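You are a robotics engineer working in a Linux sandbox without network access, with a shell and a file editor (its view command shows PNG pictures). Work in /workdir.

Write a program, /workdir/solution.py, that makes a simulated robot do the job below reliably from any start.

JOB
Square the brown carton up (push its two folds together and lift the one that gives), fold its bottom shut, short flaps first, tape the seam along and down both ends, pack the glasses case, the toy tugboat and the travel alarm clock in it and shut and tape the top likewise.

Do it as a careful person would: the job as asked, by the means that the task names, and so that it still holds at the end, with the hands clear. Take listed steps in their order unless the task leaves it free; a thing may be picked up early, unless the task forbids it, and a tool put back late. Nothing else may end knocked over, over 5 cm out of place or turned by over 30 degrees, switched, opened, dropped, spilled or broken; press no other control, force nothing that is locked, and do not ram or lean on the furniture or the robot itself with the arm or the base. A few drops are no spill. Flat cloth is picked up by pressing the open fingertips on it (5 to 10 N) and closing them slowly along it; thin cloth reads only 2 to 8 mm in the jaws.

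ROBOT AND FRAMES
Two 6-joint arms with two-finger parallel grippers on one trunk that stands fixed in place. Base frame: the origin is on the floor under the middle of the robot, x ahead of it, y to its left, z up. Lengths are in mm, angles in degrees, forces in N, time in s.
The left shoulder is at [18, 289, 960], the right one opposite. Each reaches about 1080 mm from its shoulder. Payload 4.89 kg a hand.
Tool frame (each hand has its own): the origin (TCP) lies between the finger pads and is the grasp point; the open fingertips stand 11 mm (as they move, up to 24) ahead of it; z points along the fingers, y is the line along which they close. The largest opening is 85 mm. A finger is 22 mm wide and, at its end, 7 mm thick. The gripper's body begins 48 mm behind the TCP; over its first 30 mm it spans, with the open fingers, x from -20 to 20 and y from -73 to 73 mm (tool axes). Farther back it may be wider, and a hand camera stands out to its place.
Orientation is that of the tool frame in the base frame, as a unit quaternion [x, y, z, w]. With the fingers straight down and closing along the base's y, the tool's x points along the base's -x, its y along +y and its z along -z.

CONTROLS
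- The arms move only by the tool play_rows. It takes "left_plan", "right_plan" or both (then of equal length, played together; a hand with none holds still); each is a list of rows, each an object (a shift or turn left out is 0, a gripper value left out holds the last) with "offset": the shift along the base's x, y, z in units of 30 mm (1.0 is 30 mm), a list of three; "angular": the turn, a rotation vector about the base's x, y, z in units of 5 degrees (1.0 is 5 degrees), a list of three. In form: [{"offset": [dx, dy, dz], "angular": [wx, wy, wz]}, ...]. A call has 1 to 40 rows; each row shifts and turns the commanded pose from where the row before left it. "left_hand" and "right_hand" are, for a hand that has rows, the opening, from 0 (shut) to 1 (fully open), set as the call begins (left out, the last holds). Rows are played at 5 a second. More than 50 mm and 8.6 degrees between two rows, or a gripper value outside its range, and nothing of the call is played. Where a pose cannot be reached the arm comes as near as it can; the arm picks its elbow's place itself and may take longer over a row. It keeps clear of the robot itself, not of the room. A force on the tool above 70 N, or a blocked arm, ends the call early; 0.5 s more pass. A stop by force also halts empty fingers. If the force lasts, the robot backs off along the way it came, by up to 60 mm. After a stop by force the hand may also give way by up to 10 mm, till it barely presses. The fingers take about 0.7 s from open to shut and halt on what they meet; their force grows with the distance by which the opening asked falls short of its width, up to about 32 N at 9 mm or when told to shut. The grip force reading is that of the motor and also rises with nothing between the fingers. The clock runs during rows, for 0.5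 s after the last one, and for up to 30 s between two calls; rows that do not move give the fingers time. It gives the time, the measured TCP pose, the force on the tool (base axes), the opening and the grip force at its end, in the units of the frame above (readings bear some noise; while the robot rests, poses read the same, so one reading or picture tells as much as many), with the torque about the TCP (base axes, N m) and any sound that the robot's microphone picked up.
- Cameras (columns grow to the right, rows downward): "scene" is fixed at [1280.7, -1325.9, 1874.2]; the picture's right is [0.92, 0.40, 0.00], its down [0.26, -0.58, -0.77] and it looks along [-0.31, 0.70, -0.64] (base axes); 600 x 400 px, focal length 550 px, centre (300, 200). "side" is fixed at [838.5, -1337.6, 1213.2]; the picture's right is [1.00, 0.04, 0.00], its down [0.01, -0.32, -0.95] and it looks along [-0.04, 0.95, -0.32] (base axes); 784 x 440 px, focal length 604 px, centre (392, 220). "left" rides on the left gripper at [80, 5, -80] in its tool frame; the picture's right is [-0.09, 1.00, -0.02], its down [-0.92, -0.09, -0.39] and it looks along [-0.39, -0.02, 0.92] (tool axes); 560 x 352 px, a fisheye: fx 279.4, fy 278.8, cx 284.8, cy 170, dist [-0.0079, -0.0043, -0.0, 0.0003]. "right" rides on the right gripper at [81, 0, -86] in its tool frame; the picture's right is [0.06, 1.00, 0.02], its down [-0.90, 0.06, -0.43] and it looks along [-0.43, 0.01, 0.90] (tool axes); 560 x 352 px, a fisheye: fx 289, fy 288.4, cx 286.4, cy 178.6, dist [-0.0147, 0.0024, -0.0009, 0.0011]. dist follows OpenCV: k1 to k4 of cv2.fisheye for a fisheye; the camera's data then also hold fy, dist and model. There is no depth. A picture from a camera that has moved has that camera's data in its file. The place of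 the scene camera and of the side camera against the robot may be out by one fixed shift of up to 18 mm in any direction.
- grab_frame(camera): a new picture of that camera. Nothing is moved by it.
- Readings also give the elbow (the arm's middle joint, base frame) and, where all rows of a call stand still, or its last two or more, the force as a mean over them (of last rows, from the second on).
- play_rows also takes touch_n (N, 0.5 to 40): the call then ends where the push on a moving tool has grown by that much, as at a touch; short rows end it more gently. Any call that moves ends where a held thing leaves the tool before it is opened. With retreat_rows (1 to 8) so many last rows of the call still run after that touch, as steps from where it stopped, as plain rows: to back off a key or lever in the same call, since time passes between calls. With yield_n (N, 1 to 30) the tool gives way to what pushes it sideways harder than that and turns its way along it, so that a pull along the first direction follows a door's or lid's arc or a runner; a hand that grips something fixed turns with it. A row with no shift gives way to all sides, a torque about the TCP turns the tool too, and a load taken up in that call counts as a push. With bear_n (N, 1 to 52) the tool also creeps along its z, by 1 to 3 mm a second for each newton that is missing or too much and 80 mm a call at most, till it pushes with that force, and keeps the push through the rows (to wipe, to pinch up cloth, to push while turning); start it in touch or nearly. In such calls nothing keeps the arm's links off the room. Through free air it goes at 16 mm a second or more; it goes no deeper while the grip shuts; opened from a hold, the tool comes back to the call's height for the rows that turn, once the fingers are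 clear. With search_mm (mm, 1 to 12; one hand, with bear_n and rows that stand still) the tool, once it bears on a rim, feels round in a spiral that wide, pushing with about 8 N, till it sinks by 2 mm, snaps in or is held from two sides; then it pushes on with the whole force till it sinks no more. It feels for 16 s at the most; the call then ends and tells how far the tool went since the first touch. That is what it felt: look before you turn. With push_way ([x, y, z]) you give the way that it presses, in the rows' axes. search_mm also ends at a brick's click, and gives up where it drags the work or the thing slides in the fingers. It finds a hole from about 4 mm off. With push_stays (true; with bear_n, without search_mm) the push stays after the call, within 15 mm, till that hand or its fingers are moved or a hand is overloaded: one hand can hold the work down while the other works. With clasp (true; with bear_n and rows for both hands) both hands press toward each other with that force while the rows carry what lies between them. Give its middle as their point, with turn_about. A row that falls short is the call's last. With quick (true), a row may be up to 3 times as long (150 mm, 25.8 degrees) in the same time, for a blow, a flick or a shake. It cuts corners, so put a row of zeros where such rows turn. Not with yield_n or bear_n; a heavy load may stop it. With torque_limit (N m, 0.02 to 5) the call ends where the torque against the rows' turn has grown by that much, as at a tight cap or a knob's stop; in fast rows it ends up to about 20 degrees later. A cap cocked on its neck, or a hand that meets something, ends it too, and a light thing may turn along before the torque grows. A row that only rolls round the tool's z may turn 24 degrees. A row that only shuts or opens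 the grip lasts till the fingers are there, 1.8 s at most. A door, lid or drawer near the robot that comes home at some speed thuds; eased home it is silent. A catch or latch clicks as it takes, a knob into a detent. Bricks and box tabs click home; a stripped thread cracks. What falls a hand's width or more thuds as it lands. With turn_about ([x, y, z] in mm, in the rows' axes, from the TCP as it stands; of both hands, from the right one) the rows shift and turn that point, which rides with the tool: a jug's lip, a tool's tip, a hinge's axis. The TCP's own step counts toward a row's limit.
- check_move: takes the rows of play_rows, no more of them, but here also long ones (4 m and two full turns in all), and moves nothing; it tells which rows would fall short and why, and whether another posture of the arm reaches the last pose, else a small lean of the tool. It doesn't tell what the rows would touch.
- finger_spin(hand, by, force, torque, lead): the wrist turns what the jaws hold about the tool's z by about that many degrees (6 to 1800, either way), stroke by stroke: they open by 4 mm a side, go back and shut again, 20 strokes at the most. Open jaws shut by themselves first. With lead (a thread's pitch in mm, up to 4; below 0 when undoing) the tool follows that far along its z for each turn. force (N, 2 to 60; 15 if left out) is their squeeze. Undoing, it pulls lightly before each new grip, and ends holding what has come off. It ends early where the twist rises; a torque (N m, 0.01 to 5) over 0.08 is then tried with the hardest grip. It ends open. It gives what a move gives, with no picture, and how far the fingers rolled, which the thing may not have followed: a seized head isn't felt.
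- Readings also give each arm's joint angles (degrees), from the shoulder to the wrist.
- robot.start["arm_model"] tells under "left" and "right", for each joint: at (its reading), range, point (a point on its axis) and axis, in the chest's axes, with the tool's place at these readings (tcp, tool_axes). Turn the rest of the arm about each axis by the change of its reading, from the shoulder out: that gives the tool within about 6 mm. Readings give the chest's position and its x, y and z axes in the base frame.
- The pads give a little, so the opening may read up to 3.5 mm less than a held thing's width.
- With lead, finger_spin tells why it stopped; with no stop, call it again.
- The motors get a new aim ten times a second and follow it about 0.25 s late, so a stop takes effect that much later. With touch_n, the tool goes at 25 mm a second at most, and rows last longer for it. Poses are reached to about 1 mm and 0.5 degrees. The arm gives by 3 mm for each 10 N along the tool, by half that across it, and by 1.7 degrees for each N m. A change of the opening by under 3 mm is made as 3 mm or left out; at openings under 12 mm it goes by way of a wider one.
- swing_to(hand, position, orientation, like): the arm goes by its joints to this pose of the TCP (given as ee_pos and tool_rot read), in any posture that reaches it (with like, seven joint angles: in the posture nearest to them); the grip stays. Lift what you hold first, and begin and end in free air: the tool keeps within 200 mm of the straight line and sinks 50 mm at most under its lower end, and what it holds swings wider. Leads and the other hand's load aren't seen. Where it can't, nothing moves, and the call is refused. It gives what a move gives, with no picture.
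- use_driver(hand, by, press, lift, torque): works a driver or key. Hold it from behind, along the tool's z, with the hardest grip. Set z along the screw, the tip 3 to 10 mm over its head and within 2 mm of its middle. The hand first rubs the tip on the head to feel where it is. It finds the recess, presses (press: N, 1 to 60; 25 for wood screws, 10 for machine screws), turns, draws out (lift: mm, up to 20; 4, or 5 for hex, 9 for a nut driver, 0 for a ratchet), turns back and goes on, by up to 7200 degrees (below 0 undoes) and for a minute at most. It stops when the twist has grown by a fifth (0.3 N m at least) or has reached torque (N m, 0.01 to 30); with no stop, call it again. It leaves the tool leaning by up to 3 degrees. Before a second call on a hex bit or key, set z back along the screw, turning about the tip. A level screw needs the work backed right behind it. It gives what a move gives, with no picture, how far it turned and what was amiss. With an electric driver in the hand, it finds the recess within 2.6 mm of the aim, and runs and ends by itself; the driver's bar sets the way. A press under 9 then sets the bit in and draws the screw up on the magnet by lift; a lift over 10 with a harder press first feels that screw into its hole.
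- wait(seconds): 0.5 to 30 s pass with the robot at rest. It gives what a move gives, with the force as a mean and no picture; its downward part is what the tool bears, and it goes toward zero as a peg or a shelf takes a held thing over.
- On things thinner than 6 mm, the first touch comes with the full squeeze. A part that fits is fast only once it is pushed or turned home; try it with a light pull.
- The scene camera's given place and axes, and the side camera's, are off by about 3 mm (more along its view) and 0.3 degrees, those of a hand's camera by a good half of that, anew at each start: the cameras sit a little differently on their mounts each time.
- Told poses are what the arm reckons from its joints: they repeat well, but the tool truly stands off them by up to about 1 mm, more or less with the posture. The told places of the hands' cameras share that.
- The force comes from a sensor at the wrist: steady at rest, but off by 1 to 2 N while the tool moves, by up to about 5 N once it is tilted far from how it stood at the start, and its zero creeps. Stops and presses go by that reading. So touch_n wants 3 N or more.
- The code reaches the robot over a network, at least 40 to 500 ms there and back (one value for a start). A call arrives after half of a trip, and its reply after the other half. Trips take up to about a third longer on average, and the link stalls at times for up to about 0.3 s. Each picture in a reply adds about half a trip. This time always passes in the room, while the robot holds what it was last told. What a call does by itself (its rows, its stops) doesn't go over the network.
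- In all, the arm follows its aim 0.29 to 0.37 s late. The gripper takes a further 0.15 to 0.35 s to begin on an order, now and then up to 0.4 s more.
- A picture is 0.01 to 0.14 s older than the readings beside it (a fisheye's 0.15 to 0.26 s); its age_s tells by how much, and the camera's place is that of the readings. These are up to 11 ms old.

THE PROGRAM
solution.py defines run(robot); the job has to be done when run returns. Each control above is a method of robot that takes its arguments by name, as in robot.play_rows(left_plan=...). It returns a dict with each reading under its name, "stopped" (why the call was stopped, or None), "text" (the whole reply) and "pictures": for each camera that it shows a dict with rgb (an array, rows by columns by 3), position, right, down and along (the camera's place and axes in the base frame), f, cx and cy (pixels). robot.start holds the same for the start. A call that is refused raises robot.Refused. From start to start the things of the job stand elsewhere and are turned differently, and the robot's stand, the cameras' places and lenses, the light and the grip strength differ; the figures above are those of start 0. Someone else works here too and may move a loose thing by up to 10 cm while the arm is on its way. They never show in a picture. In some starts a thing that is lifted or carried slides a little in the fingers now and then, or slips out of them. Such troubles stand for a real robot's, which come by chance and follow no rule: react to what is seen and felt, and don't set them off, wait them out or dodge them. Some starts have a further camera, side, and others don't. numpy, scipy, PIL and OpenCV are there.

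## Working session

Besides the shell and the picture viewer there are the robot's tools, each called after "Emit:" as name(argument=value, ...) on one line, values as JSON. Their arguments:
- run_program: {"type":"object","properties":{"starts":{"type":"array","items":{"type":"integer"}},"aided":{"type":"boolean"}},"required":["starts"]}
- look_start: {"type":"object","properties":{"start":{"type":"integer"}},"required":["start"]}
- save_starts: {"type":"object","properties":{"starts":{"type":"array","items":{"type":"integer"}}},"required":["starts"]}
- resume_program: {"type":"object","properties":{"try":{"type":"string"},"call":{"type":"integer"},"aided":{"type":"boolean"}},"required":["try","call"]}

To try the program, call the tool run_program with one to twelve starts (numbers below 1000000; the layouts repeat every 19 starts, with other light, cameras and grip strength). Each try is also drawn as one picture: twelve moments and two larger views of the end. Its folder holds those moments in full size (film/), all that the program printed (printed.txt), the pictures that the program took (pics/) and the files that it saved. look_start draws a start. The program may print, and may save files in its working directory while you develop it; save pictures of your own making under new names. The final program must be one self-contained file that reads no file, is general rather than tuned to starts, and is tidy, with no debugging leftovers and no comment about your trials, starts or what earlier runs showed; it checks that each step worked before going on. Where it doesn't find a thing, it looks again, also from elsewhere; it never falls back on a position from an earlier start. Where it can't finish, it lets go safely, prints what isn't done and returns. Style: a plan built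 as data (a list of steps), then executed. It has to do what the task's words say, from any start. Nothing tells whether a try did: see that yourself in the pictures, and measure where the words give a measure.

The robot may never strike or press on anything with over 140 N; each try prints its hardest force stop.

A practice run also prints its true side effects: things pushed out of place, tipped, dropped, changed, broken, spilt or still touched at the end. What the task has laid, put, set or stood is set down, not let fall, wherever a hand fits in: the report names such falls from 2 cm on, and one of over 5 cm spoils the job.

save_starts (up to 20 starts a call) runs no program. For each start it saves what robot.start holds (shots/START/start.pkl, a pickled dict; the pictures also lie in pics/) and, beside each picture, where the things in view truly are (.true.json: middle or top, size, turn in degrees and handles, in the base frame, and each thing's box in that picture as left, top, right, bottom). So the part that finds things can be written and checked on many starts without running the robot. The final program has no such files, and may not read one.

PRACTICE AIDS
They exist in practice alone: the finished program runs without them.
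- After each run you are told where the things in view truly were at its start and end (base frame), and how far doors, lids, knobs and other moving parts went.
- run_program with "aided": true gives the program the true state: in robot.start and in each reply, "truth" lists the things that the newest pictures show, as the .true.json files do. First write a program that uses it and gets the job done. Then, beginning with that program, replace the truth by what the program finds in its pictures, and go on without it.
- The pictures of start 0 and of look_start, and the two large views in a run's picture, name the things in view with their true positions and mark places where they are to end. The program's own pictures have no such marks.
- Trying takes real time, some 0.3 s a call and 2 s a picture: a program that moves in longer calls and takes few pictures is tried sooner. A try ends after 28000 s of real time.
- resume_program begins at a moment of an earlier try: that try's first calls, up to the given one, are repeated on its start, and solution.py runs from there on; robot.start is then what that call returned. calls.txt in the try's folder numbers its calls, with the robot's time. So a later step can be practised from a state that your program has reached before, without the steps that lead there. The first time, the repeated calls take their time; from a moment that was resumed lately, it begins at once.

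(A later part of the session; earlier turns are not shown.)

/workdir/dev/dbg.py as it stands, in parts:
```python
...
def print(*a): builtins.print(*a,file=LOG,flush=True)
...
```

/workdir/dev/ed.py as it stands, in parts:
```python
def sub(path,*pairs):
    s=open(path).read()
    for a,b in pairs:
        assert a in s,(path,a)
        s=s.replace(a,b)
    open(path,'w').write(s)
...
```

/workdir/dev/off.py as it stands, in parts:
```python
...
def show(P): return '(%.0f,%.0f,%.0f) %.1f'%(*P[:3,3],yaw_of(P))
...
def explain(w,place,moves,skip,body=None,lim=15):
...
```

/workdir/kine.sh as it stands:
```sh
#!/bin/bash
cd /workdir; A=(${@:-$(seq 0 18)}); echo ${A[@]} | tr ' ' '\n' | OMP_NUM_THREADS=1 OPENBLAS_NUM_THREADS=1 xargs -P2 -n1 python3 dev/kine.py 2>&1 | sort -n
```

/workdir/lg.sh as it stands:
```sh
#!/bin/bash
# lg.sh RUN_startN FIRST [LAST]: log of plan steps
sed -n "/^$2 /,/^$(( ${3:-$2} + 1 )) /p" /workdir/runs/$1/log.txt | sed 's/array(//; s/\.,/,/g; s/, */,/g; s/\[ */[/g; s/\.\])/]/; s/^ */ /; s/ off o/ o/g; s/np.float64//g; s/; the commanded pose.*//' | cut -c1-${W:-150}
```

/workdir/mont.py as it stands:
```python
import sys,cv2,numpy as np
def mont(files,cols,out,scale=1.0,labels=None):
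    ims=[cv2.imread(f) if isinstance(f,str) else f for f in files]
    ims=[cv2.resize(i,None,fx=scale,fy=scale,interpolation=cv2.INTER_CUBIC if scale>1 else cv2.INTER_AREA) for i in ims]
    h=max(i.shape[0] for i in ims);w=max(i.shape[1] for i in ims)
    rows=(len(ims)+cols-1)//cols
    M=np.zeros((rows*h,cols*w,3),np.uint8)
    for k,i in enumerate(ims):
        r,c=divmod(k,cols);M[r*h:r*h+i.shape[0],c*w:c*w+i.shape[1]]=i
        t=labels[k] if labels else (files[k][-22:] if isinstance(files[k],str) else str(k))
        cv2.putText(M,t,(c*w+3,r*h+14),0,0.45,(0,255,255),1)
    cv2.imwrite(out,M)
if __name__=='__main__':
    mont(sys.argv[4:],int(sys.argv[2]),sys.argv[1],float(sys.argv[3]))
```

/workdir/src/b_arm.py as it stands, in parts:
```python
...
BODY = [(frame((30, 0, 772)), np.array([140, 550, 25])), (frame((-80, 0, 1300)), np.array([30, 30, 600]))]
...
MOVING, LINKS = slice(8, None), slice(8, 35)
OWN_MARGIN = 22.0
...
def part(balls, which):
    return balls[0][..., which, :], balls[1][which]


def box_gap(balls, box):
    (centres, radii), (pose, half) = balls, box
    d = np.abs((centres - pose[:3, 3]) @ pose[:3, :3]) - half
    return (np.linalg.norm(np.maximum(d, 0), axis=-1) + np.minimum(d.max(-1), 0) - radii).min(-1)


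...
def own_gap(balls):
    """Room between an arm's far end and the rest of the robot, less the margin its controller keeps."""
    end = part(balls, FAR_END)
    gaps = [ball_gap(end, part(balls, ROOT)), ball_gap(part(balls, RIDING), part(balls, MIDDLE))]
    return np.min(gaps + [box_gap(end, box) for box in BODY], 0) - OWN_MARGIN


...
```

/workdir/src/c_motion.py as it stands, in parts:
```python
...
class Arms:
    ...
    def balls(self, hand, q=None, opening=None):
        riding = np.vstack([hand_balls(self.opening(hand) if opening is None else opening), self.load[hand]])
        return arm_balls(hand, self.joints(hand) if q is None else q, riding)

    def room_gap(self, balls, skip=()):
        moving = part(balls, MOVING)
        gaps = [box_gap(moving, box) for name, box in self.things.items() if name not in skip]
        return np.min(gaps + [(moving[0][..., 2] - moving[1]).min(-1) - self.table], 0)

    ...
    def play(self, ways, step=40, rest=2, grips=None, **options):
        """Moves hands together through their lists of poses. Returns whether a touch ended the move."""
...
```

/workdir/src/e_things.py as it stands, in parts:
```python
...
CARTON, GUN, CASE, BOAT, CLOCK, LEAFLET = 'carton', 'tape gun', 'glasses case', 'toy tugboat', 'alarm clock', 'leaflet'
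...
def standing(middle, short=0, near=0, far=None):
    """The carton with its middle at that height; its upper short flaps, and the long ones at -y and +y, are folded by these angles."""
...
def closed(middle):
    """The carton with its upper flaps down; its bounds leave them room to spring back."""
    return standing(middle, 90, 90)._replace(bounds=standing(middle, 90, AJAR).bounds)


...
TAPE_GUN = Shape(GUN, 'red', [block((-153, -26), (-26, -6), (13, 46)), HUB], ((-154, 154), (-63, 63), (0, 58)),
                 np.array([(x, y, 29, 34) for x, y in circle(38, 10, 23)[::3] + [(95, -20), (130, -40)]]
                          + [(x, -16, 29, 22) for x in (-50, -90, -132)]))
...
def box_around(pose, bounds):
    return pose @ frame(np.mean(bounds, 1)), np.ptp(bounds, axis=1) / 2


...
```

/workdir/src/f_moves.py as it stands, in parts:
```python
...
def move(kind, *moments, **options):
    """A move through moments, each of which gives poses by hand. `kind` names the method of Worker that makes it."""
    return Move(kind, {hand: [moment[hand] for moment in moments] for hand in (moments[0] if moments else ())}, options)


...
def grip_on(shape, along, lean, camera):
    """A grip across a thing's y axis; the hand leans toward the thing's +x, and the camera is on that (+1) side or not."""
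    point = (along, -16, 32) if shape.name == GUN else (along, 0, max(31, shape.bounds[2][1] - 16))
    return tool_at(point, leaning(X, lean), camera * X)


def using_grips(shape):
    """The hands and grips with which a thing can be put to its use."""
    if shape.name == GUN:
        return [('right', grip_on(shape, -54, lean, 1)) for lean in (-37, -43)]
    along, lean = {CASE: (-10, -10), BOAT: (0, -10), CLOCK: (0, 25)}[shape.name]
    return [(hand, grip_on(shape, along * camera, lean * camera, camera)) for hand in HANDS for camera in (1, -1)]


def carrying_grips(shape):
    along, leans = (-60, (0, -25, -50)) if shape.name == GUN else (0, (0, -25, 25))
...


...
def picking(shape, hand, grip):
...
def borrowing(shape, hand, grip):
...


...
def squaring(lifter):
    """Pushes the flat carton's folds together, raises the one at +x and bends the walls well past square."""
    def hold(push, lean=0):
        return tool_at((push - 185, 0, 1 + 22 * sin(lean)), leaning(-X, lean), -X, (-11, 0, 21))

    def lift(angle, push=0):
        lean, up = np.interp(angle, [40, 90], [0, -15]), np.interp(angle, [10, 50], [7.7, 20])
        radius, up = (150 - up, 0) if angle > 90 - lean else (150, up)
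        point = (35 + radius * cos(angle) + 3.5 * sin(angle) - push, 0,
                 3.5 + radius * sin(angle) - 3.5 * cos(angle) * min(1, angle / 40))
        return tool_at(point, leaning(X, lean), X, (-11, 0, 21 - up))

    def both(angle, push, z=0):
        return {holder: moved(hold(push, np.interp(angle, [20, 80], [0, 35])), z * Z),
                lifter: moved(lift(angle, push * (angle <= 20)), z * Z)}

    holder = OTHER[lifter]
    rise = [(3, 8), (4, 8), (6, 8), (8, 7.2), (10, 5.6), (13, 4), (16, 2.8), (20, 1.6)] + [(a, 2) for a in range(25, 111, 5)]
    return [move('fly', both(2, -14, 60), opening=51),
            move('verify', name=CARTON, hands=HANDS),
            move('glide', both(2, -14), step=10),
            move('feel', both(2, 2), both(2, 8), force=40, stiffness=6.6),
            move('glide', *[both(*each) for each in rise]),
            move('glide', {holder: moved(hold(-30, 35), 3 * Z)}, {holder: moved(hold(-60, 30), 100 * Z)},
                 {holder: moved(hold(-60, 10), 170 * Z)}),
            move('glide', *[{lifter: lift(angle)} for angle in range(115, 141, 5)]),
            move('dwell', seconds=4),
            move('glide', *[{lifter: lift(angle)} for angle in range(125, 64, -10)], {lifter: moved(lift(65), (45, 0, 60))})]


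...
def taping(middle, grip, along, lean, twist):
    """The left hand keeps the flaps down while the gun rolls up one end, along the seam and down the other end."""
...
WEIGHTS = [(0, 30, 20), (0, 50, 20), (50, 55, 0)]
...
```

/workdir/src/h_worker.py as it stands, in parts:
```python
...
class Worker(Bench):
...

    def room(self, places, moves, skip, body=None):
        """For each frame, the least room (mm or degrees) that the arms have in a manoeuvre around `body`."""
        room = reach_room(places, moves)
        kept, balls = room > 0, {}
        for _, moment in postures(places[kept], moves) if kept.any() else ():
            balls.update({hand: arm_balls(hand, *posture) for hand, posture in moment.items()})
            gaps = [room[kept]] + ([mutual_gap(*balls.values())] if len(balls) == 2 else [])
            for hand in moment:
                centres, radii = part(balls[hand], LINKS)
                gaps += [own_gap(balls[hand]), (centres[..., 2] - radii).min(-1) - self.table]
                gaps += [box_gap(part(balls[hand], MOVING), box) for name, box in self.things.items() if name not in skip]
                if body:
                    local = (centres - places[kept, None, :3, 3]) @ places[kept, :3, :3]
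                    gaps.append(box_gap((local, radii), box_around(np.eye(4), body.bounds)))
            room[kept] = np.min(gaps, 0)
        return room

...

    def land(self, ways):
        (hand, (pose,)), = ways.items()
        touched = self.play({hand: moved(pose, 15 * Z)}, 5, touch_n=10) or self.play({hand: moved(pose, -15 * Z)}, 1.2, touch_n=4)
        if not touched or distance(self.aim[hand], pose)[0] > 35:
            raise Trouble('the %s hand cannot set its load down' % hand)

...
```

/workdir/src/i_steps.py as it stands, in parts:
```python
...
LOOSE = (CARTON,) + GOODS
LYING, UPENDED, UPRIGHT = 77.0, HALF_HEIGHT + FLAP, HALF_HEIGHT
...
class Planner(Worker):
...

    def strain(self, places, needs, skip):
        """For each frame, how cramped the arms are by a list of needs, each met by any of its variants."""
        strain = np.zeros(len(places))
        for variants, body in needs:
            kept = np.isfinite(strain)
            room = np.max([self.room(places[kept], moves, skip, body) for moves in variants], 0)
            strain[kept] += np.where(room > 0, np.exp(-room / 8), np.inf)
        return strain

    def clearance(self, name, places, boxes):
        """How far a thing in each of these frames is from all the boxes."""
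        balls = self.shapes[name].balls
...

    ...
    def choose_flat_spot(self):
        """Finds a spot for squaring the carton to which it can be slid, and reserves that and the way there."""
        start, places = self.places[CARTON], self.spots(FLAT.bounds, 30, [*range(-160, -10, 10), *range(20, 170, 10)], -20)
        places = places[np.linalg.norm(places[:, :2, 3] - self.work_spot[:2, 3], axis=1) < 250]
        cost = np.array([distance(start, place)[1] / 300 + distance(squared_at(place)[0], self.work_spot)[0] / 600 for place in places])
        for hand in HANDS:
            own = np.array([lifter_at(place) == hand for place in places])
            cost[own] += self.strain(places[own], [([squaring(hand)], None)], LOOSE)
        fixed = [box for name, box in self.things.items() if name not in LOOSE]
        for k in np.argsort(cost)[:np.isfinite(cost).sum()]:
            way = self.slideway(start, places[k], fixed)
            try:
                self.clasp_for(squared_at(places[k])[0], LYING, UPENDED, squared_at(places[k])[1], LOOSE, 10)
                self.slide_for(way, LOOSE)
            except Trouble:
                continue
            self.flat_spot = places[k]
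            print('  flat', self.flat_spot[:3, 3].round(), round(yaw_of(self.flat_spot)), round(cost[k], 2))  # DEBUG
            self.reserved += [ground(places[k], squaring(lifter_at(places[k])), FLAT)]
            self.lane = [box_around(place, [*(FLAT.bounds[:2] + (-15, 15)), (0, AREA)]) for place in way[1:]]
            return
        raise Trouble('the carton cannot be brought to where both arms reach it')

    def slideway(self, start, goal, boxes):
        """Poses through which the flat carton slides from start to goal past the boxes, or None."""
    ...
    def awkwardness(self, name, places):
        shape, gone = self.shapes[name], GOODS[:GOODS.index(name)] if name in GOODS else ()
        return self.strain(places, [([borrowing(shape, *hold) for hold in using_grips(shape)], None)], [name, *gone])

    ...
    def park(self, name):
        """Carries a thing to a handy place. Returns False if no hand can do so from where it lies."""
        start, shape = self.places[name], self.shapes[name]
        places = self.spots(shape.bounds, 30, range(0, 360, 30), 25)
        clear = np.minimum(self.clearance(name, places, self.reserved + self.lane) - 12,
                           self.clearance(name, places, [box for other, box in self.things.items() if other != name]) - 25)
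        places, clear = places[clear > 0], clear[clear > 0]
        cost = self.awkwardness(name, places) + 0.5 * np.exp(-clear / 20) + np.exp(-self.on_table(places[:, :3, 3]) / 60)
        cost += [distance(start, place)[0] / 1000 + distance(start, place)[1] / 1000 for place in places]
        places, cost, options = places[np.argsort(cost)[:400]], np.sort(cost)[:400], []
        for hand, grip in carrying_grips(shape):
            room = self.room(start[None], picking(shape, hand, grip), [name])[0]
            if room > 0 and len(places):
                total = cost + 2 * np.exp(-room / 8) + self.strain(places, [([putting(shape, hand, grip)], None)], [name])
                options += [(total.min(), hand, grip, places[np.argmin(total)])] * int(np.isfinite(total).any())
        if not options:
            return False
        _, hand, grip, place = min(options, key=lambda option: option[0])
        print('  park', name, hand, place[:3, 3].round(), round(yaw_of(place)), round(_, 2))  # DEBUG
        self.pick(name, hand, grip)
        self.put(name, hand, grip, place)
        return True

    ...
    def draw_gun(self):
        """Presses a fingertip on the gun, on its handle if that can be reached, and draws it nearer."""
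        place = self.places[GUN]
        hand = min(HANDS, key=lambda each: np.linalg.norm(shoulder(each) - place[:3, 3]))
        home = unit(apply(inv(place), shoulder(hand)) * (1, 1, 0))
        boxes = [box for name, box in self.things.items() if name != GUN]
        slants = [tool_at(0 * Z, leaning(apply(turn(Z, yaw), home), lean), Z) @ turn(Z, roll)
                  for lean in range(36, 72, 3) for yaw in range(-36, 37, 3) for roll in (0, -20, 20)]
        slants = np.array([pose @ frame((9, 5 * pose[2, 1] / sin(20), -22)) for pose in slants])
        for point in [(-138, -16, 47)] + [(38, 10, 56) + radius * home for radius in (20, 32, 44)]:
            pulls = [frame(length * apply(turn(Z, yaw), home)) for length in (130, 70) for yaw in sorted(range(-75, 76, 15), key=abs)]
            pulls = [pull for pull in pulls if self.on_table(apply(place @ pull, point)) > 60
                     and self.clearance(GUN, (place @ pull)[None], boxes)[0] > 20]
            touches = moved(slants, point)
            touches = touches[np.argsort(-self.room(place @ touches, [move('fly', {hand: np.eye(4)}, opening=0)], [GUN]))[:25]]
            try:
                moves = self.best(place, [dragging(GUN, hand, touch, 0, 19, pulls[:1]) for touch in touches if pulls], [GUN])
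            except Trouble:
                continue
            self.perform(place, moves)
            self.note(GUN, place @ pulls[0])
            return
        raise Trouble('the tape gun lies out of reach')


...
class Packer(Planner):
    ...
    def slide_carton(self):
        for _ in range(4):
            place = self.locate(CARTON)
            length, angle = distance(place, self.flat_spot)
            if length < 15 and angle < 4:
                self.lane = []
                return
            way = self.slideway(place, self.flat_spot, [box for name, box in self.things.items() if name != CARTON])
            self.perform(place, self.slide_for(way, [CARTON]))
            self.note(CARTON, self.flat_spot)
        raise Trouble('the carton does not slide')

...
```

```bash
cd /workdir && ls runs | tail -20; for s in 1 3 4 5 6 8 13 18; do echo "== $s"; ./lg.sh $(basename $(ls -d runs/049_start$s)) 5 | head -20; done
```

```text
044_start1
044_start2
044_start3
044_start4
044_start5
044_start9
045_start2
046_start1
046_start2
046_start9
047_start1
048_start2
049_start1
049_start13
049_start18
049_start3
049_start4
049_start5
049_start6
049_start8
== 1
 5 square the carton up t334.6
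 verify carton 0.01
 glide l F[0.4,0.2,0.4] o51 | r F[-0.8,-0.1,3.2] o52  t362
 feel l F[-38.7,2.1,8.8] off[5.5,-0.0,0.0] o51 | r F[37.0,1.0,0.3] off[-5.5,0.0,0.0] o52  t373
 glide l F[-3.7,-0.1,-2.7] o51 | r F[6.4,1.5,-1.1] o52  t380
 glide l F[0.9,0.3,-0.8] o51  t384
 glide r F[4.6,1.0,9.3] o52  t387
 dwell l F[0.6,0.6,0.2] o51 | r F[1.7,1.1,1.4] o52  t392
 glide r F[0.1,0.3,-1.8] o52  t398
 locate carton (612,-15) -62 err 6 -43 1 0.30/28525 0.95/36997
 TRUTH bw=88.7 bbf=0.1 btf=0.1 lw=91.3 lbf=-0.1 ltf=-0.1 rw=91.3 rbf=-0.0 rtf=0.0 box [577.0,-41.0,793.0] -61.0
 6 turn its bottom up t406.1
== 3
 5 square the carton up t461.8
 verify carton -0.25
 glide l F[-0.1,-0.3,-0.2] o51 | r F[0.2,-0.2,0.1] o52  t488
 feel l F[-38.2,-0.9,9.4] off[4.8,-0.0,0.0] o51 | r F[35.5,-0.6,1.1] off[-4.8,-0.0,0.0] o52  t498
 glide l F[-3.4,-0.7,2.0] o51 | r F[5.6,-0.6,0.4] o51  t504
 glide l F[0.6,-0.9,-0.0] o51  t508
 glide r F[13.1,-2.3,33.4] o55  t511
 dwell l F[0.8,-0.8,-0.1] o51 | r F[12.4,-2.3,34.1] o55  t516
 glide r F[0.1,-0.5,-0.7] o51  t522
 locate carton (603,-113) 120 err -2 42 -0 0.28/28493 0.92/37293
 TRUTH bw=89.0 bbf=0.5 btf=0.1 lw=91.0 lbf=-0.0 ltf=-0.0 rw=91.0 rbf=-0.1 rtf=-0.0 box [567.0,-136.0,791.0] -60.0
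 6 turn its bottom up t530.8
== 4
 5 square the carton up t152.1
 verify carton -0.47
 glide l F[0.0,-0.1,0.4] o51 | r F[-0.1,0.2,-0.4] o51  t167
 feel l F[-38.2,-0.5,2.9] off[3.6,0.0,0.0] o51 | r F[38.9,0.1,0.7] off[-3.6,-0.0,0.0] o51  t174
 glide l F[-6.5,-1.3,-0.6] o51 | r F[5.3,0.8,-1.2] o51  t181
 glide l F[-0.6,-0.8,-0.1] o51  t185
 glide r F[8.7,0.1,20.9] o53  t187
 dwell l F[-0.5,-0.7,-0.4] o51 | r F[8.6,0.5,21.0] o53  t192
 glide r F[0.5,0.3,-1.3] o51  t198
 locate carton (581,-13) 81 err -1 45 1 0.34/28167 0.90/35987
 TRUTH bw=89.7 bbf=0.1 btf=0.1 rw=90.3 rbf=-0.0 rtf=-0.1 lw=90.3 lbf=-0.1 ltf=-0.1 box [536.0,-7.0,794.0] -98.0
 6 turn its bottom up t206.7
== 5
 5 square the carton up t337.6
 verify carton -0.06
 glide l F[-1.3,-0.9,-0.0] o51 | r F[-0.0,0.1,0.1] o51  t352
 feel l F[-38.9,1.3,9.8] off[5.9,-0.0,0.0] o51 | r F[35.9,-1.8,0.8] off[-5.9,-0.0,0.0] o51  t362
 glide l F[-5.7,-0.3,-0.8] o51 | r F[5.2,-0.3,1.3] o51  t368
 glide l F[-0.1,-0.1,-0.1] o51  t372
 glide r F[15.8,-3.6,44.7] o54  t375
 dwell l F[0.1,0.6,0.2] o51 | r F[14.4,-3.5,44.9] o54  t380
 glide r F[-0.2,0.3,0.0] o51  t386
 locate carton (660,-224) -139  0.70/26213 0.73/26103
 locate carton (662,-203) -47 err 1 -43 -1 0.35/31735 0.76/44923
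 locate carton (661,-204) 131 err -2 42 1 0.24/29309 0.88/36016
 TRUTH bw=88.7 bbf=0.0 btf=0.1 lw=91.3 lbf=-0.0 ltf=0.1 rw=91.3 rbf=0.0 rtf=0.0 box [631.0,-233.0,799.0] -48.0
 6 turn its bottom up t401.9
== 6
 5 square the carton up t355.2
 verify carton -0.35
 glide l F[0.4,0.8,-0.0] o51 | r F[-0.1,0.6,0.9] o51  t378
 feel l F[-38.3,1.6,11.8] off[4.8,0.0,0.0] o51 | r F[36.6,0.2,0.5] off[-4.8,0.0,0.0] o51  t390
 glide l F[-4.9,1.0,-1.6] o51 | r F[5.2,-0.2,-0.4] o51  t397
 glide l F[-0.5,0.7,-0.6] o51  t401
 glide r F[11.6,-1.9,28.7] o53  t404
 dwell l F[-0.4,0.8,-0.6] o51 | r F[10.8,-1.3,28.1] o53  t409
 glide r F[-0.3,0.2,-0.6] o51  t416
 locate carton (590,-46) 149 err -5 44 1 0.31/27922 0.99/35367
 TRUTH bw=88.9 bbf=0.1 btf=0.1 lw=91.1 lbf=-0.1 ltf=-0.1 rw=91.1 rbf=-0.0 rtf=-0.0 box [572.0,-86.0,789.0] -30.0
 6 turn its bottom up t425.8
== 8
 5 square the carton up t362.3
 verify carton -0.61
 glide l F[0.3,0.1,0.5] o51 | r F[-0.4,-0.2,0.4] o51  t377
 feel l F[-39.5,-0.1,9.9] off[5.1,-0.0,0.0] o51 | r F[35.1,-0.3,0.4] off[-5.1,-0.0,0.0] o51  t386
 glide l F[-5.6,0.1,-0.2] o51 | r F[3.8,-1.1,0.9] o51  t392
 glide l F[-0.3,-0.1,-0.4] o51  t396
 glide r F[10.0,-2.6,27.4] o54  t399
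 dwell l F[-0.3,-0.0,-0.3] o51 | r F[9.7,-2.5,28.1] o54  t403
 glide r F[-0.7,-0.4,-0.1] o51  t409
 locate carton (614,-74) 130 err -3 43 0 0.29/28122 0.81/34948
 TRUTH bw=89.3 btf=0.1 bbf=0.5 lw=90.7 ltf=-0.1 lbf=0.1 rw=90.7 rtf=-0.1 rbf=-0.1 box [583.0,-104.0,795.0] -50.0
 6 turn its bottom up t418.9
== 13
 5 square the carton up t239.0
 verify carton -0.64
 glide l F[-0.1,0.3,0.1] o51 | r F[0.3,-0.6,0.2] o51  t255
 feel l F[-35.8,0.0,0.7] off[5.9,-0.0,0.0] o51 | r F[38.8,2.0,6.3] off[-5.9,0.0,0.0] o51  t264
 glide l F[-5.9,2.4,-0.5] o51 | r F[5.1,-0.0,0.5] o51  t270
 glide l F[-0.3,0.9,-0.4] o51  t274
 glide r F[15.5,-0.5,45.6] o56  t277
 dwell l F[-0.3,1.2,-0.4] o51 | r F[13.9,-0.7,45.4] o56  t282
 glide r F[0.1,-0.4,-0.7] o49  t288
 locate carton (500,-120) 41 err -1 44 -1 0.31/28076 0.95/36206
 locate carton (500,-119) 41 err -2 43 -1 0.31/28789 0.96/36801
 TRUTH bw=88.8 btf=0.4 bbf=0.1 rw=91.2 rtf=-0.1 rbf=-0.1 lw=91.2 ltf=-0.0 lbf=-0.0 box [470.0,-88.0,790.0] -140.0
 6 turn its bottom up t297.5
== 18
 5 square the carton up t491.0
 verify carton -0.33
 glide r F[-0.2,0.1,0.9] o51 | l F[0.7,-0.0,0.1] o51  t510
 feel r F[-39.6,0.5,7.7] off[5.3,0.0,0.0] o52 | l F[38.7,0.5,0.1] off[-5.3,-0.0,0.0] o51  t520
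 glide r F[-5.6,-0.9,-1.2] o51 | l F[4.4,0.1,-0.9] o50  t526
 glide r F[-0.5,-0.5,-0.4] o51  t530
 glide l F[10.9,3.0,27.7] o53  t533
 dwell l F[10.5,2.7,28.0] o53 | r F[-0.4,-0.7,-0.4] o51  t537
 glide l F[-0.2,-0.1,-0.9] o50  t543
 locate carton (591,-27) -120 err -2 44 1 0.37/24923 0.99/29334
 TRUTH bw=89.4 btf=0.1 bbf=0.1 lw=90.6 ltf=-0.1 lbf=-0.1 rw=90.6 rtf=-0.1 box [630.0,-47.0,799.0] 61.0
 6 turn its bottom up t551.7
```

```bash
cd /workdir && cat dev/ed.py dev/kine.py dev/fake.py && python3 - <<'E'
exec(open('dev/ed.py').read())
sub('src/f_moves.py',"radius, up = (150 - up, 0) if angle > 90 - lean else (150, up)","radius, up = (np.interp(angle, [108, 125], [130, 112]), 0) if angle > 90 - lean else (150, up)")
sub('src/f_moves.py',"move('glide', *[{lifter: lift(angle)} for angle in range(115, 141, 5)]),","move('bear', *[{lifter: lift(angle)} for angle in range(115, 146, 5)], force=12),")
sub('src/h_worker.py',"    def land(self, ways):","""    def bear(self, ways, force):
        self.play(ways, 2.5, rest=3, touch_n=force)

    def land(self, ways):""")
sub('src/b_arm.py',"[box_gap(end, box) for box in BODY]","[box_gap(end, box) - OWN_MARGIN for box in BODY]")
E
```

```text
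def sub(path,*pairs):
    s=open(path).read()
    for a,b in pairs:
        assert a in s,(path,a)
        s=s.replace(a,b)
    open(path,'w').write(s)
def cut(path,a,b,new):
    s=open(path).read(); i=s.index(a); j=s.index(b,i) if b else len(s)
    open(path,'w').write(s[:i]+new+s[j:])
"""Kinematic run of the whole plan on a true layout (no pictures, no forces)."""
exec(open('/workdir/dev/off.py').read())
sys.path.insert(0,'/workdir/dev'); from fake import Fake
def trace(*a): pass
class K(Packer):
    def survey(s):
        bench(s.n,s)
        for h in HANDS:
            p=s.robot.start['pictures'][h]; s.mounts[h]=inv(s.pose(h))@frame(p['position'],Rotation.from_matrix(np.column_stack([p[a] for a in('right','down','along')])).as_matrix())
        s.play({h:lookout(h) for h in HANDS})
    def shot(s,h): s.eye=(s.pose(h)@s.mounts[h])[:3,3]
    def sight(s,*a): return None
    def recognise(s,name,sights,least):
        if name==CARTON:
            s.note(name,s.places[name],s.forms[name][0]); F=s.forms[name]
            if len(F)>1 and F[0] is not F[1]:
                v=Sight.__new__(Sight); v.plane,v.half,v.cell=s.top,s.half,1.5; v.eye=apply(inv(s.top),s.eye); v.seen=np.zeros((int(s.half[1]/.75),int(s.half[0]/.75)))
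                a,b=(v.covered([apply(s.places[name],x) for x in f.bodies]) for f in F); print('x%d'%((a^b).sum()/100))
        return True
    def feel(s,ways,force,stiffness,step=10): s.glide(ways)
    def land(s,ways): s.glide(ways)
    def roll(s,ways,**k): s.glide(ways)
    def is_taped(s,top):
        for end in (s.places[CARTON],s.places[CARTON]@turn(Z,180)): s.look(box_around(end, ((40, HALF_LENGTH), (-60, 60), (top - 70, top))), 25,dict.fromkeys(HANDS,end[:3,0]),(45,55))
        return True
    def dwell(s,*a,**k): pass
    def gauge(s,*a,**k): pass
    def hear(s,*a,**k): pass
    def verify(s,*a,**k): pass
    def take(s,_,hand,width,load): s.grip(hand,width); s.load[hand]=load
def px(p): return np.int32(np.stack([(750-p[...,1])*0.22,(1500-p[...,0])*0.22],-1))
def draw(w,first):
    im=np.full((300,390,3),255,'u1'); h=w.half
    def hull(pts): return cv2.convexHull(px(pts))
    cv2.fillConvexPoly(im,hull(apply(w.top,block((-h[0],h[0]),(-h[1],h[1]),[0]))),(215,215,215))
    for b in w.allres: cv2.fillConvexPoly(im,hull(corners(b)),(170,230,170))
    C={LEAFLET:(100,100,100),CARTON:(60,120,180),CASE:(200,60,0),BOAT:(0,0,200),CLOCK:(0,190,190),GUN:(0,100,255)}
    for n,c in C.items():
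        for B in FIRST[n].bodies:
            cv2.polylines(im,[hull(apply(first[n],B))],True,c)
            cv2.fillConvexPoly(im,hull(apply(w.mid[n],B)),c)
    if w.work_spot is not None: cv2.polylines(im,[hull(apply(w.work_spot,standing(50,0).bodies[0]))],True,(0,0,0))
    cv2.putText(im,str(w.n),(3,16),0,0.6,(0,0,0),2); cv2.imwrite('/tmp/k%02d.png'%w.n,im)
import io,contextlib,os
for n in map(int,sys.argv[1:]):
    f=Fake(globals(),pickle.load(open('/workdir/shots/%d/start.pkl'%n,'rb'))); w=K(f); w.n=n; t=time.time(); out=io.StringIO(); res='ok'; w.allres=[]
    with contextlib.redirect_stdout(out):
        for i,(text,step,*a) in enumerate(PLAN):
            try: step=getattr(K,step.__name__); step(w,*a)
            except Trouble as e: res='FAIL %s: %s'%(text,e); break
            finally:
                if i==0: first=dict(w.places)
                if i==1: w.allres=list(w.reserved)+list(w.lane)
                if i<=4: w.mid=dict(w.places)
    draw(w,first)
    L=[l.strip() for l in out.getvalue().split('\n') if l and 'locate' not in l and 'arms gap' not in l]
    print(n,res,'sim %.0f cpu %.0f'%(f.t,time.time()-t),'; '.join(L).replace('.  ',' ').replace('. ',' ') if os.environ.get('V') else '',flush=True)
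"""Kinematics-only stand-in for the robot, for dry runs."""
import numpy as np
from scipy.spatial.transform import Rotation
class Fake:
    class Refused(Exception): pass
    def __init__(s,G,state):
        s.G=G; s.start=state; s.t=0; s.n=0
        s.P={h:G['frame'](state[h+'_ee_pos'],Rotation.from_quat(state[h+'_tool_rot']).as_matrix()) for h in('left','right')}
        s.o={h:state[h+'_opening'] for h in s.P}
    def reply(s,text='',stopped=None):
        r={'time':s.t,'text':text,'stopped':stopped,'pictures':{},'truth':[]}
        for h,P in s.P.items():
            r.update({h+'_ee_pos':list(P[:3,3].round(1)),h+'_tool_rot':list(Rotation.from_matrix(P[:3,:3]).as_quat()),h+'_contact_force':[0,0,0],h+'_moment':[0,0,0],h+'_opening':s.o[h],h+'_gripper_force':0,h+'_joint angles':list(np.insert(s.G['joints_for'](h,P),2,0))})
        return r
    def wait(s,seconds): s.t+=seconds; return s.reply()
    def grab_frame(s,camera): return {'pictures':{},'truth':[]}
    def play_rows(s,**k):
        G=s.G; H=[h for h in s.P if h+'_plan' in k]; s.n+=1
        for h in H:
            if h+'_hand' in k: s.o[h]=85*k[h+'_hand']
        for i in range(len(k[H[0]+'_plan'])):
            q0={h:G['joints_for'](h,s.P[h]) for h in s.P}
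            for h in H:
                r=k[h+'_plan'][i]; assert np.linalg.norm(r['offset'])*30<=50 and np.linalg.norm(r['angular'])*5<=8.6
                s.P[h]=G['frame'](s.P[h][:3,3]+30*np.array(r['offset']),Rotation.from_rotvec(5*np.array(r['angular']),degrees=True).as_matrix()@s.P[h][:3,:3])
            q={h:G['joints_for'](h,s.P[h]) for h in s.P}; B={h:G['arm_balls'](h,q[h],G['hand_balls'](s.o[h])) for h in s.P}
            for h in H:
                if G['joint_room'](q[h])<-3 or np.abs(q[h]-q0[h]).max()>45: return s.reply('%s hand out of reach: joints %s -> %s'%(h,q0[h].round(),q[h].round()))
                if G['own_gap'](B[h])<0: return s.reply('%s hand out of reach: body %s'%(h,q[h].round()))
            g=G['ball_gap'](B['left'],B['right'])
            if g<10: print('   [fake] arms gap %.0f'%g)
            s.t+=0.2
        s.t+=0.7
        return s.reply()Traceback (most recent call last):
  File "<stdin>", line 2, in <module>
  File "<string>", line 3, in sub
ValueError: too many values to unpack (expected 2)
```

```bash
cd /workdir && python3 - <<'E'
exec(open('dev/ed.py').read())
sub('src/f_moves.py',("radius, up = (150 - up, 0) if angle > 90 - lean else (150, up)","radius, up = (np.interp(angle, [108, 125], [130, 112]), 0) if angle > 90 - lean else (150, up)"),
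("move('glide', *[{lifter: lift(angle)} for angle in range(115, 141, 5)]),","move('bear', *[{lifter: lift(angle)} for angle in range(115, 146, 5)], force=12),"))
sub('src/h_worker.py',("    def land(self, ways):","""    def bear(self, ways, force):
        self.play(ways, 2.5, rest=3, touch_n=force)

    def land(self, ways):"""))
sub('src/b_arm.py',("[box_gap(end, box) for box in BODY]","[box_gap(end, box) - OWN_MARGIN for box in BODY]"))
E
time ./kine.sh
```

```text
0 FAIL pack the alarm clock: the alarm clock cannot be taken sim 686 cpu 31 
1 ok sim 1020 cpu 23 
2 ok sim 1004 cpu 37 
3 ok sim 1053 cpu 24 
4 ok sim 950 cpu 30 
5 ok sim 1000 cpu 35 
6 ok sim 1020 cpu 30 
7 FAIL bring the tape gun within reach: the tape gun lies out of reach sim 155 cpu 15 
8 ok sim 1049 cpu 20 
9 ok sim 1043 cpu 33 
10 ok sim 1002 cpu 26 
11 FAIL bring the tape gun within reach: the tape gun lies out of reach sim 158 cpu 11 
12 ok sim 945 cpu 28 
13 ok sim 991 cpu 36 
14 ok sim 980 cpu 24 
15 FAIL bring the tape gun within reach: the tape gun lies out of reach sim 171 cpu 10 
16 ok sim 1055 cpu 23 
17 ok sim 950 cpu 24 
18 FAIL tape the bottom: the arms have no room around the carton sim 424 cpu 17 
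real	4m8.445s
user	7m42.566s
sys	0m12.760s
```

```bash
cd /workdir && V=1 ./kine.sh 0 18; python3 mont.py /tmp/a.png 2 1.6 /tmp/k00.png /tmp/k18.png; cat dev/off.py
```

```text
0 FAIL pack the alarm clock: the alarm clock cannot be taken sim 686 cpu 31 work [628 -48 717.] -50 2.56; flat [ 663 -113 717.] -60 0.07; park glasses case left [754 268 717.] 30 0.46; park alarm clock right [918 -75 717.] 0 0.71; x191; x182; x69; x41; x41; x8; x159; x180; x169
18 FAIL tape the bottom: the arms have no room around the carton sim 424 cpu 17 work [596  7 721.] -45 2.75; flat [628 46 721.] 60 0.12; park glasses case left [765 359 721.] -30 1.09; park toy tugboat right [ 944 -326 721.] -120 0.88; park alarm clock right [1015 -191 721.] 180 0.88; x147; x152; x69; x41; x40
"""offline helpers: load core, make a Bench without robot"""
import sys,glob,json,pickle,time
from PIL import Image
for f in sorted(glob.glob('/workdir/src/*.py')): exec(compile(open(f).read(),f,'exec'))
np.set_printoptions(suppress=True,precision=1,linewidth=160)
LAY=pickle.load(open('/workdir/data/layouts.pkl','rb'))
TN={LEAFLET:'leaflet',GUN:'red tape gun',CARTON:'brown carton',CASE:'glasses case',BOAT:'toy tugboat',CLOCK:'travel alarm clock'}
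def pic(path):
    d=json.load(open(path[:-4]+'.json')); d={k:(np.array(v) if isinstance(v,list) else v) for k,v in d.items()}; d['rgb']=np.array(Image.open(path).convert('RGB')); return d
def noballs(): return (np.array([[0,0,-5000.]]),np.array([1.]))
def show(P): return '(%.0f,%.0f,%.0f) %.1f'%(*P[:3,3],yaw_of(P))
def bench(n,w=None):
    w=fresh(w); L=LAY[n]; w.top,w.half=L['table']; w.table=w.top[2,3]
    if w.half[0]<w.half[1]: w.top,w.half=w.top@turn(Z,90),w.half[::-1]
    for k,t in TN.items():
        P=L[t]
        if k==CARTON: P=P@frame(75*X)
        if k==CLOCK: P=P@turn(Z,90)
        w.note(k,P)
    side=np.sign(apply(inv(w.top),w.places[LEAFLET][:3,3])[1])
    w.things['wall']=(w.top@frame((0,side*(w.half[1]+200),0)),np.array([2500,200,2000]))
    return w
def explain(w,place,moves,skip,body=None,lim=15):
    balls={}
    for i,(fl,moment) in enumerate(postures(place[None],moves)):
        balls.update({h:arm_balls(h,*p) for h,p in moment.items()}); g={}
        if len(balls)==2:
            (a,ra),(b,rb)=balls['left'],balls['right']; d=np.linalg.norm(a[0][:,None]-b[0][None],axis=-1)-ra[:,None]-rb; d[:35]-=11; d[:,:35]-=11
            g['apart%s'%(tuple(int(x) for x in np.unravel_index(np.nan_to_num(d).argmin(),d.shape)),)]=d.min()
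        for h in moment:
            q=moment[h][0][0]; jr=np.nan_to_num(np.minimum(q-LIMITS[:,0],LIMITS[:,1]-q),nan=-99); g[h[0]+'.q%d'%(jr.argmin()+1)]=jr.min()
            c,r=part(balls[h],LINKS); g[h[0]+'.own']=own_gap(balls[h])[0]; g[h[0]+'.table']=(c[0,:,2]-r).min()-w.table
            for n,b in w.things.items():
                if n not in skip: g[h[0]+'.'+n]=box_gap(part(balls[h],MOVING),b)[0]
            if body: g[h[0]+'.body']=box_gap((c,r),box_around(place,body.bounds))[0]
        s=' '.join('%s=%.0f'%kv for kv in g.items() if kv[1]<lim)
        if s: print('  ',i,'F' if fl else '',s)
KNOWN=SHAPES+[a for p in PLAN for a in p if isinstance(a,Shape)]
def dec(s): return KNOWN[s] if isinstance(s,int) else Shape(*s)
FIRST={s.name:s for s in SHAPES[::-1]}
def seen(*a): pass
def fresh(w=None):
    w=w or Packer.__new__(Packer); w.things={}; w.places={}; w.shapes=dict(FIRST); w.doubts={}; w.forms={shape.name: [each for each in SHAPES if each.name == shape.name] for shape in SHAPES}; return w
def load(run,step):
    w=fresh(); d=pickle.load(open('/workdir/runs/%s/state%02d.pkl'%(run,step),'rb'))
    if 'forms' in d: d['shapes']={k:dec(v) for k,v in d['shapes'].items()}; d['forms']={k:[dec(s) for s in v] for k,v in d['forms'].items()}
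    else: del d['shapes']
    w.__dict__.update(d); return w
def shot_of(run,num,opening=85):
    p=glob.glob('/workdir/runs/%s/pics/%03d_*.png'%(run,num))[0]; P=pic(p); hand='left' if 'left' in p else 'right'
    def cam(P): return frame(P['position'],Rotation.from_matrix(np.column_stack([P[a] for a in('right','down','along')])).as_matrix())
    sts=sorted(glob.glob('/workdir/runs/%s/state*.pkl'%run))
    m=pickle.load(open(sts[-1],'rb'))['mounts'].get(hand)
    if m is None: m=frame((80,2,-83),np.array([[0,1,0],[-.91,0,-.41],[-.41,0,.91]]).T)
    T=cam(P)@inv(m); hb=hand_balls(opening); return P,(apply(T,hb[:,:3]),hb[:,3])
def paint(s,tint,bodies=()):
    v=s.shows(tint); im=np.uint8(np.clip(np.exp(s.colour)*70,0,255))*s.seen[...,None]; m=np.uint8(127+127*v)[...,None].repeat(3,-1)
    for b in bodies:
        for a in (im,m): cv2.polylines(a,[np.int32(s.cast(b).round())],True,(0,255,0))
    return im,m
```

View /tmp/a.png

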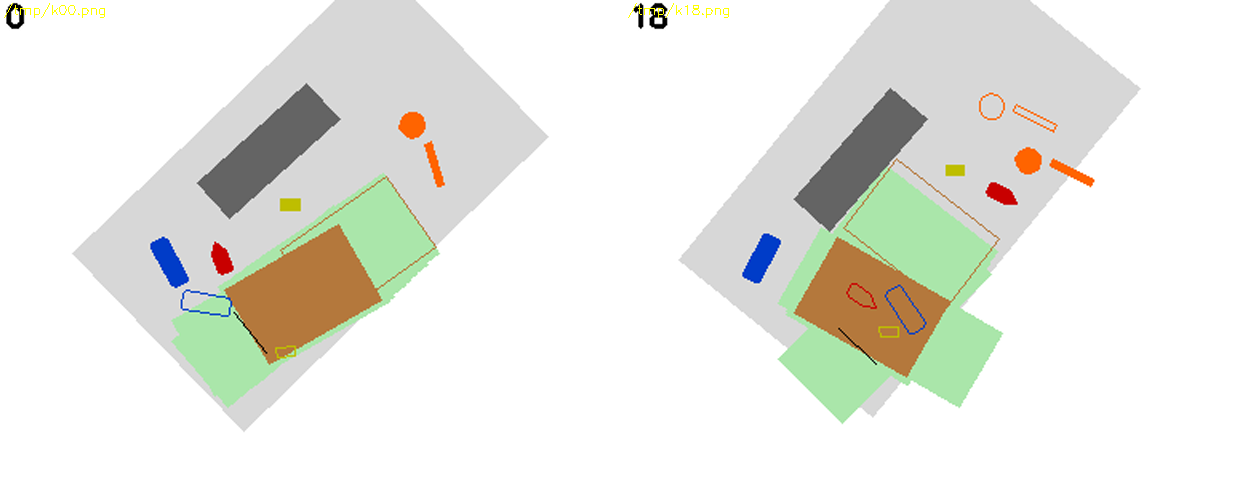

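```bash
cd /workdir && cat > /tmp/d.py <<'E'
import sys
n=sys.argv[1]; src=open('/workdir/dev/kine.py').read(); exec(src)
if n==0:
    P=w.places[CLOCK]; sh=w.shapes[CLOCK]; print(show(P), w.awkwardness(CLOCK,P[None]), w.clearance(CLOCK,P[None],w.reserved), list(w.things))
    for hold in using_grips(sh):
        print(hold[0], w.room(P[None],borrowing(sh,*hold),[CLOCK])); explain(w,P,picking(sh,*hold),[CLOCK],lim=10)
    print([round(w.room(P[None],picking(sh,*hold),[CLOCK])[0]) for hold in carrying_grips(sh)])
else:
    P=w.places[GUN]; print(show(P),show(w.work_spot))
    for h,g in using_grips(TAPE_GUN):
        print(w.room(P[None],borrowing(TAPE_GUN,h,g),[GUN]))
        for wt in WEIGHTS:
            m=taping(UPENDED,g,*wt); print(wt,w.room(w.work_spot[None],m,[CARTON,GUN],standing(UPENDED,90,90))); explain(w,w.work_spot,m,[CARTON,GUN],lim=5)
E
python3 /tmp/d.py 0 > /tmp/d0.txt 2>&1 & python3 /tmp/d.py 18 > /tmp/d18.txt 2>&1; wait; cat /tmp/d0.txt /tmp/d18.txt
```

```text
0 FAIL pack the alarm clock: the alarm clock cannot be taken sim 686 cpu 31 
(918,-75,717) 0.0 [inf] [46.9] ['leaflet', 'carton', 'wall', 'alarm clock', 'tape gun']
left [-99.]
   0 F l.q2=-99
   1  l.q2=-99
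   2  l.q2=-99
left [-7.4]
   0 F l.carton=10
   1  l.carton=-7
   2  l.carton=10
right [-99.]
   0 F r.q2=-99
   1  r.q2=-99
   2  r.q2=-99
right [-9.8]
   0 F r.carton=10
   1  r.carton=-10
   2  r.carton=10
[-99, -99, -7, -7, -99, -99, -99, -99, -10, -10, -99, -99]
18 FAIL tape the bottom: the arms have no room around the carton sim 424 cpu 16 
(1035,-436,721) 63.0 (596,7,721) -45.0
[-3.]
(0, 30, 20) [12.9]
(0, 50, 20) [12.9]
(50, 55, 0) [12.9]
[9.6]
(0, 30, 20) [-10.9]
   15  apart(9, 32)=-11
   16  apart(9, 32)=-6
(0, 50, 20) [-5.8]
   15  apart(9, 31)=-6
   16  apart(9, 31)=-1
(50, 55, 0) [-7.7]
   15  apart(9, 33)=-8
   16  apart(9, 33)=-3
   17  apart(8, 31)=4
```

```bash
cd /workdir && python3 - <<'E'
exec(open('dev/ed.py').read())
sub('src/f_moves.py',("return [('right', grip_on(shape, -54, lean, 1)) for lean in (-37, -43)]","return [('right', grip_on(shape, -54, -38, 1))]"))
sub('src/h_worker.py',("def room(self, places, moves, skip, body=None):","def room(self, places, moves, skip, body=None, extra=()):"),
("""                gaps += [box_gap(part(balls[hand], MOVING), box) for name, box in self.things.items() if name not in skip]
""","""                gaps += [box_gap(part(balls[hand], MOVING), box) for box in [*self.boxes(skip), *extra]]
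"""))
sub('src/c_motion.py',("""    def room_gap(self, balls, skip=()):
        moving = part(balls, MOVING)
        gaps = [box_gap(moving, box) for name, box in self.things.items() if name not in skip]
""","""    def boxes(self, skip):
        return [box for name, box in self.things.items() if name not in skip]

    def room_gap(self, balls, skip=()):
        moving = part(balls, MOVING)
        gaps = [box_gap(moving, box) for box in self.boxes(skip)]
"""))
sub('src/i_steps.py',("def strain(self, places, needs, skip):","def strain(self, places, needs, skip, extra=()):"),
("self.room(places[kept], moves, skip, body) for moves","self.room(places[kept], moves, skip, body, extra) for moves"),
("""        return self.strain(places, [([borrowing(shape, *hold) for hold in using_grips(shape)], None)], [name, *gone])""",
"""        carton = box_around(self.work_spot, (closed(UPENDED) if name == GUN else standing(UPRIGHT)).bounds + (-15, 15))
        return self.strain(places, [([borrowing(shape, *hold) for hold in using_grips(shape)], None)], [name, *gone], [carton])"""),
("fixed = [box for name, box in self.things.items() if name not in LOOSE]\n        for k in np.argsort(cost)[:np.isfinite(cost).sum()]:\n            way = self.slideway(start, places[k], fixed)","for k in np.argsort(cost)[:np.isfinite(cost).sum()]:\n            way = self.slideway(start, places[k], self.boxes(LOOSE))"),
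("[box for other, box in self.things.items() if other != name]","self.boxes([name])"),
("        boxes = [box for name, box in self.things.items() if name != GUN]\n",""),
("(place @ pull)[None], boxes)","(place @ pull)[None], self.boxes([GUN]))"),
("[box for name, box in self.things.items() if name != CARTON]","self.boxes([CARTON])"))
E
time V=1 ./kine.sh | sed 's/; x[0-9]*//g; s/glasses //g; s/alarm //g; s/toy //g; s/ 7[0-9][0-9]\.\]/]/g'
```

```text
0 ok sim 957 cpu 24 work [628 -48] -50 2.59; flat [ 663 -113] -60 0.07; park case left [754 268] 30 0.46; park clock left [897 -53] -60 0.78
1 ok sim 1017 cpu 21 work [637 -42] -50 2.59; flat [ 662 -100] -60 0.12; park case left [807 188] -30 0.43; park tugboat left [857 313] -30 0.92; park clock right [1015 -228] -150 0.76
2 ok sim 1005 cpu 31 work [552 -61] -35 2.45; flat [ 620 -120] -40 0.08; park case left [716 130] -60 0.38; park tugboat left [845 167] -30 0.8; park clock left [796 -1] 60 0.53
3 ok sim 1077 cpu 21 work [ 618 -137] -45 2.49; flat [ 653 -212] -60 0.06; park case right [890 19] 60 0.4; park tugboat left [792 93] 60 0.65; park clock left [866 192] 0 0.93; park tape gun right [ 983 -524] 30 1.05
4 ok sim 945 cpu 23 work [ 474 -123] -60 3.2; flat [ 553 -106] -100 0.28; park case left [910 216] -60 1.43; park tape gun left [ 325 -391] -90 0.54
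5 ok sim 1000 cpu 30 work [ 554 -103] -35 2.37; flat [ 605 -137] -40 0.09; park tugboat left [745 185] 60 0.62; park clock left [832 102] -150 0.7; park tape gun right [1038 -465] 30 0.33
6 ok sim 1023 cpu 26 work [577 -47] -50 2.56; flat [644 -83] -30 0.06; park case left [800 156] 30 0.42; park tugboat left [851 43] 120 0.69; park clock left [654 194] 0 0.77
7 FAIL bring the tape gun within reach: the tape gun lies out of reach sim 155 cpu 12 work [583 -46] -50 2.54; flat [637 -91] -50 0.07; park case left [803 201] -150 0.5; park tugboat left [833 97] -150 0.49; park clock right [1002 -123] 180 0.71
8 ok sim 1045 cpu 18 work [642 -64] -50 2.61; flat [ 663 -124] -60 0.09; park case right [900 61] -150 1.37; park tugboat left [802 137] -150 0.69; park clock right [908 -47] 90 0.59
9 ok sim 1043 cpu 28 work [582 -38] -50 2.59; flat [647 -54] -30 0.12; park case left [735 187] -30 0.32; park tugboat left [744 337] 150 1.03; park clock left [601 262] 90 0.75; park tape gun right [1032 -343] 30 0.41
10 ok sim 999 cpu 22 work [608  6] -45 2.67; flat [665 -36] -30 0.08; park case left [790 178] 150 0.33; park tugboat left [810 326] -30 0.72; park clock left [662 261] 90 0.9
11 FAIL bring the tape gun within reach: the tape gun lies out of reach sim 158 cpu 9 work [508 92] -30 3.36; flat [578 123] 50 0.31; park case left [423 390] -30 0.73; park tugboat left [482 481] 90 1.1; park clock left [1025 311] -150 1.03
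12 ok sim 947 cpu 24 work [ 552 -104] -35 2.38; flat [ 582 -171] -60 0.1; park case right [877 38] 90 0.63; park clock right [1009 -400] -150 0.86
13 ok sim 929 cpu 24 work [578 -49] -50 2.94; flat [571 -71] -140 0.16; park case left [932 -82] -30 0.77; park tugboat right [ 557 -347] -150 0.83; park clock right [ 541 -538] -60 0.83
14 ok sim 981 cpu 20 work [ 604 -153] -45 2.43; flat [ 656 -201] -40 0.1; park case left [806 -5] 150 0.37; park tugboat left [844 140] 90 0.74; park clock left [666 75] 150 0.81
15 FAIL bring the tape gun within reach: the tape gun lies out of reach sim 171 cpu 8 work [592 96] -35 3.76; flat [571 106] 120 0.14; park case right [499 463] -120 0.75; park tugboat left [591 406] -30 1.24; park clock left [1016 271] -150 0.84
16 ok sim 1047 cpu 19 work [643 -50] -50 2.56; flat [ 696 -110] -50 0.05; park case left [827 174] -30 0.63; park tugboat left [820 301] -30 0.79; park clock left [878 50] 120 0.97
17 ok sim 961 cpu 20 work [638 -51] -50 2.63; flat [ 693 -109] -40 0.13; park tugboat left [813 290] -90 0.64; park clock left [662 231] 180 0.84
18 FAIL pack the tugboat: the tugboat cannot be taken sim 760 cpu 22 work [596  7] -45 2.77; flat [628 46] 60 0.12; park case left [765 359] -30 1.09; park tugboat right [ 944 -326] -120 0.88; park clock right [1015 -191] 180 0.88; park tape gun right [1094 -332] 30 0.83
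real	3m32.319s
user	6m37.100s
sys	0m7.630s
```

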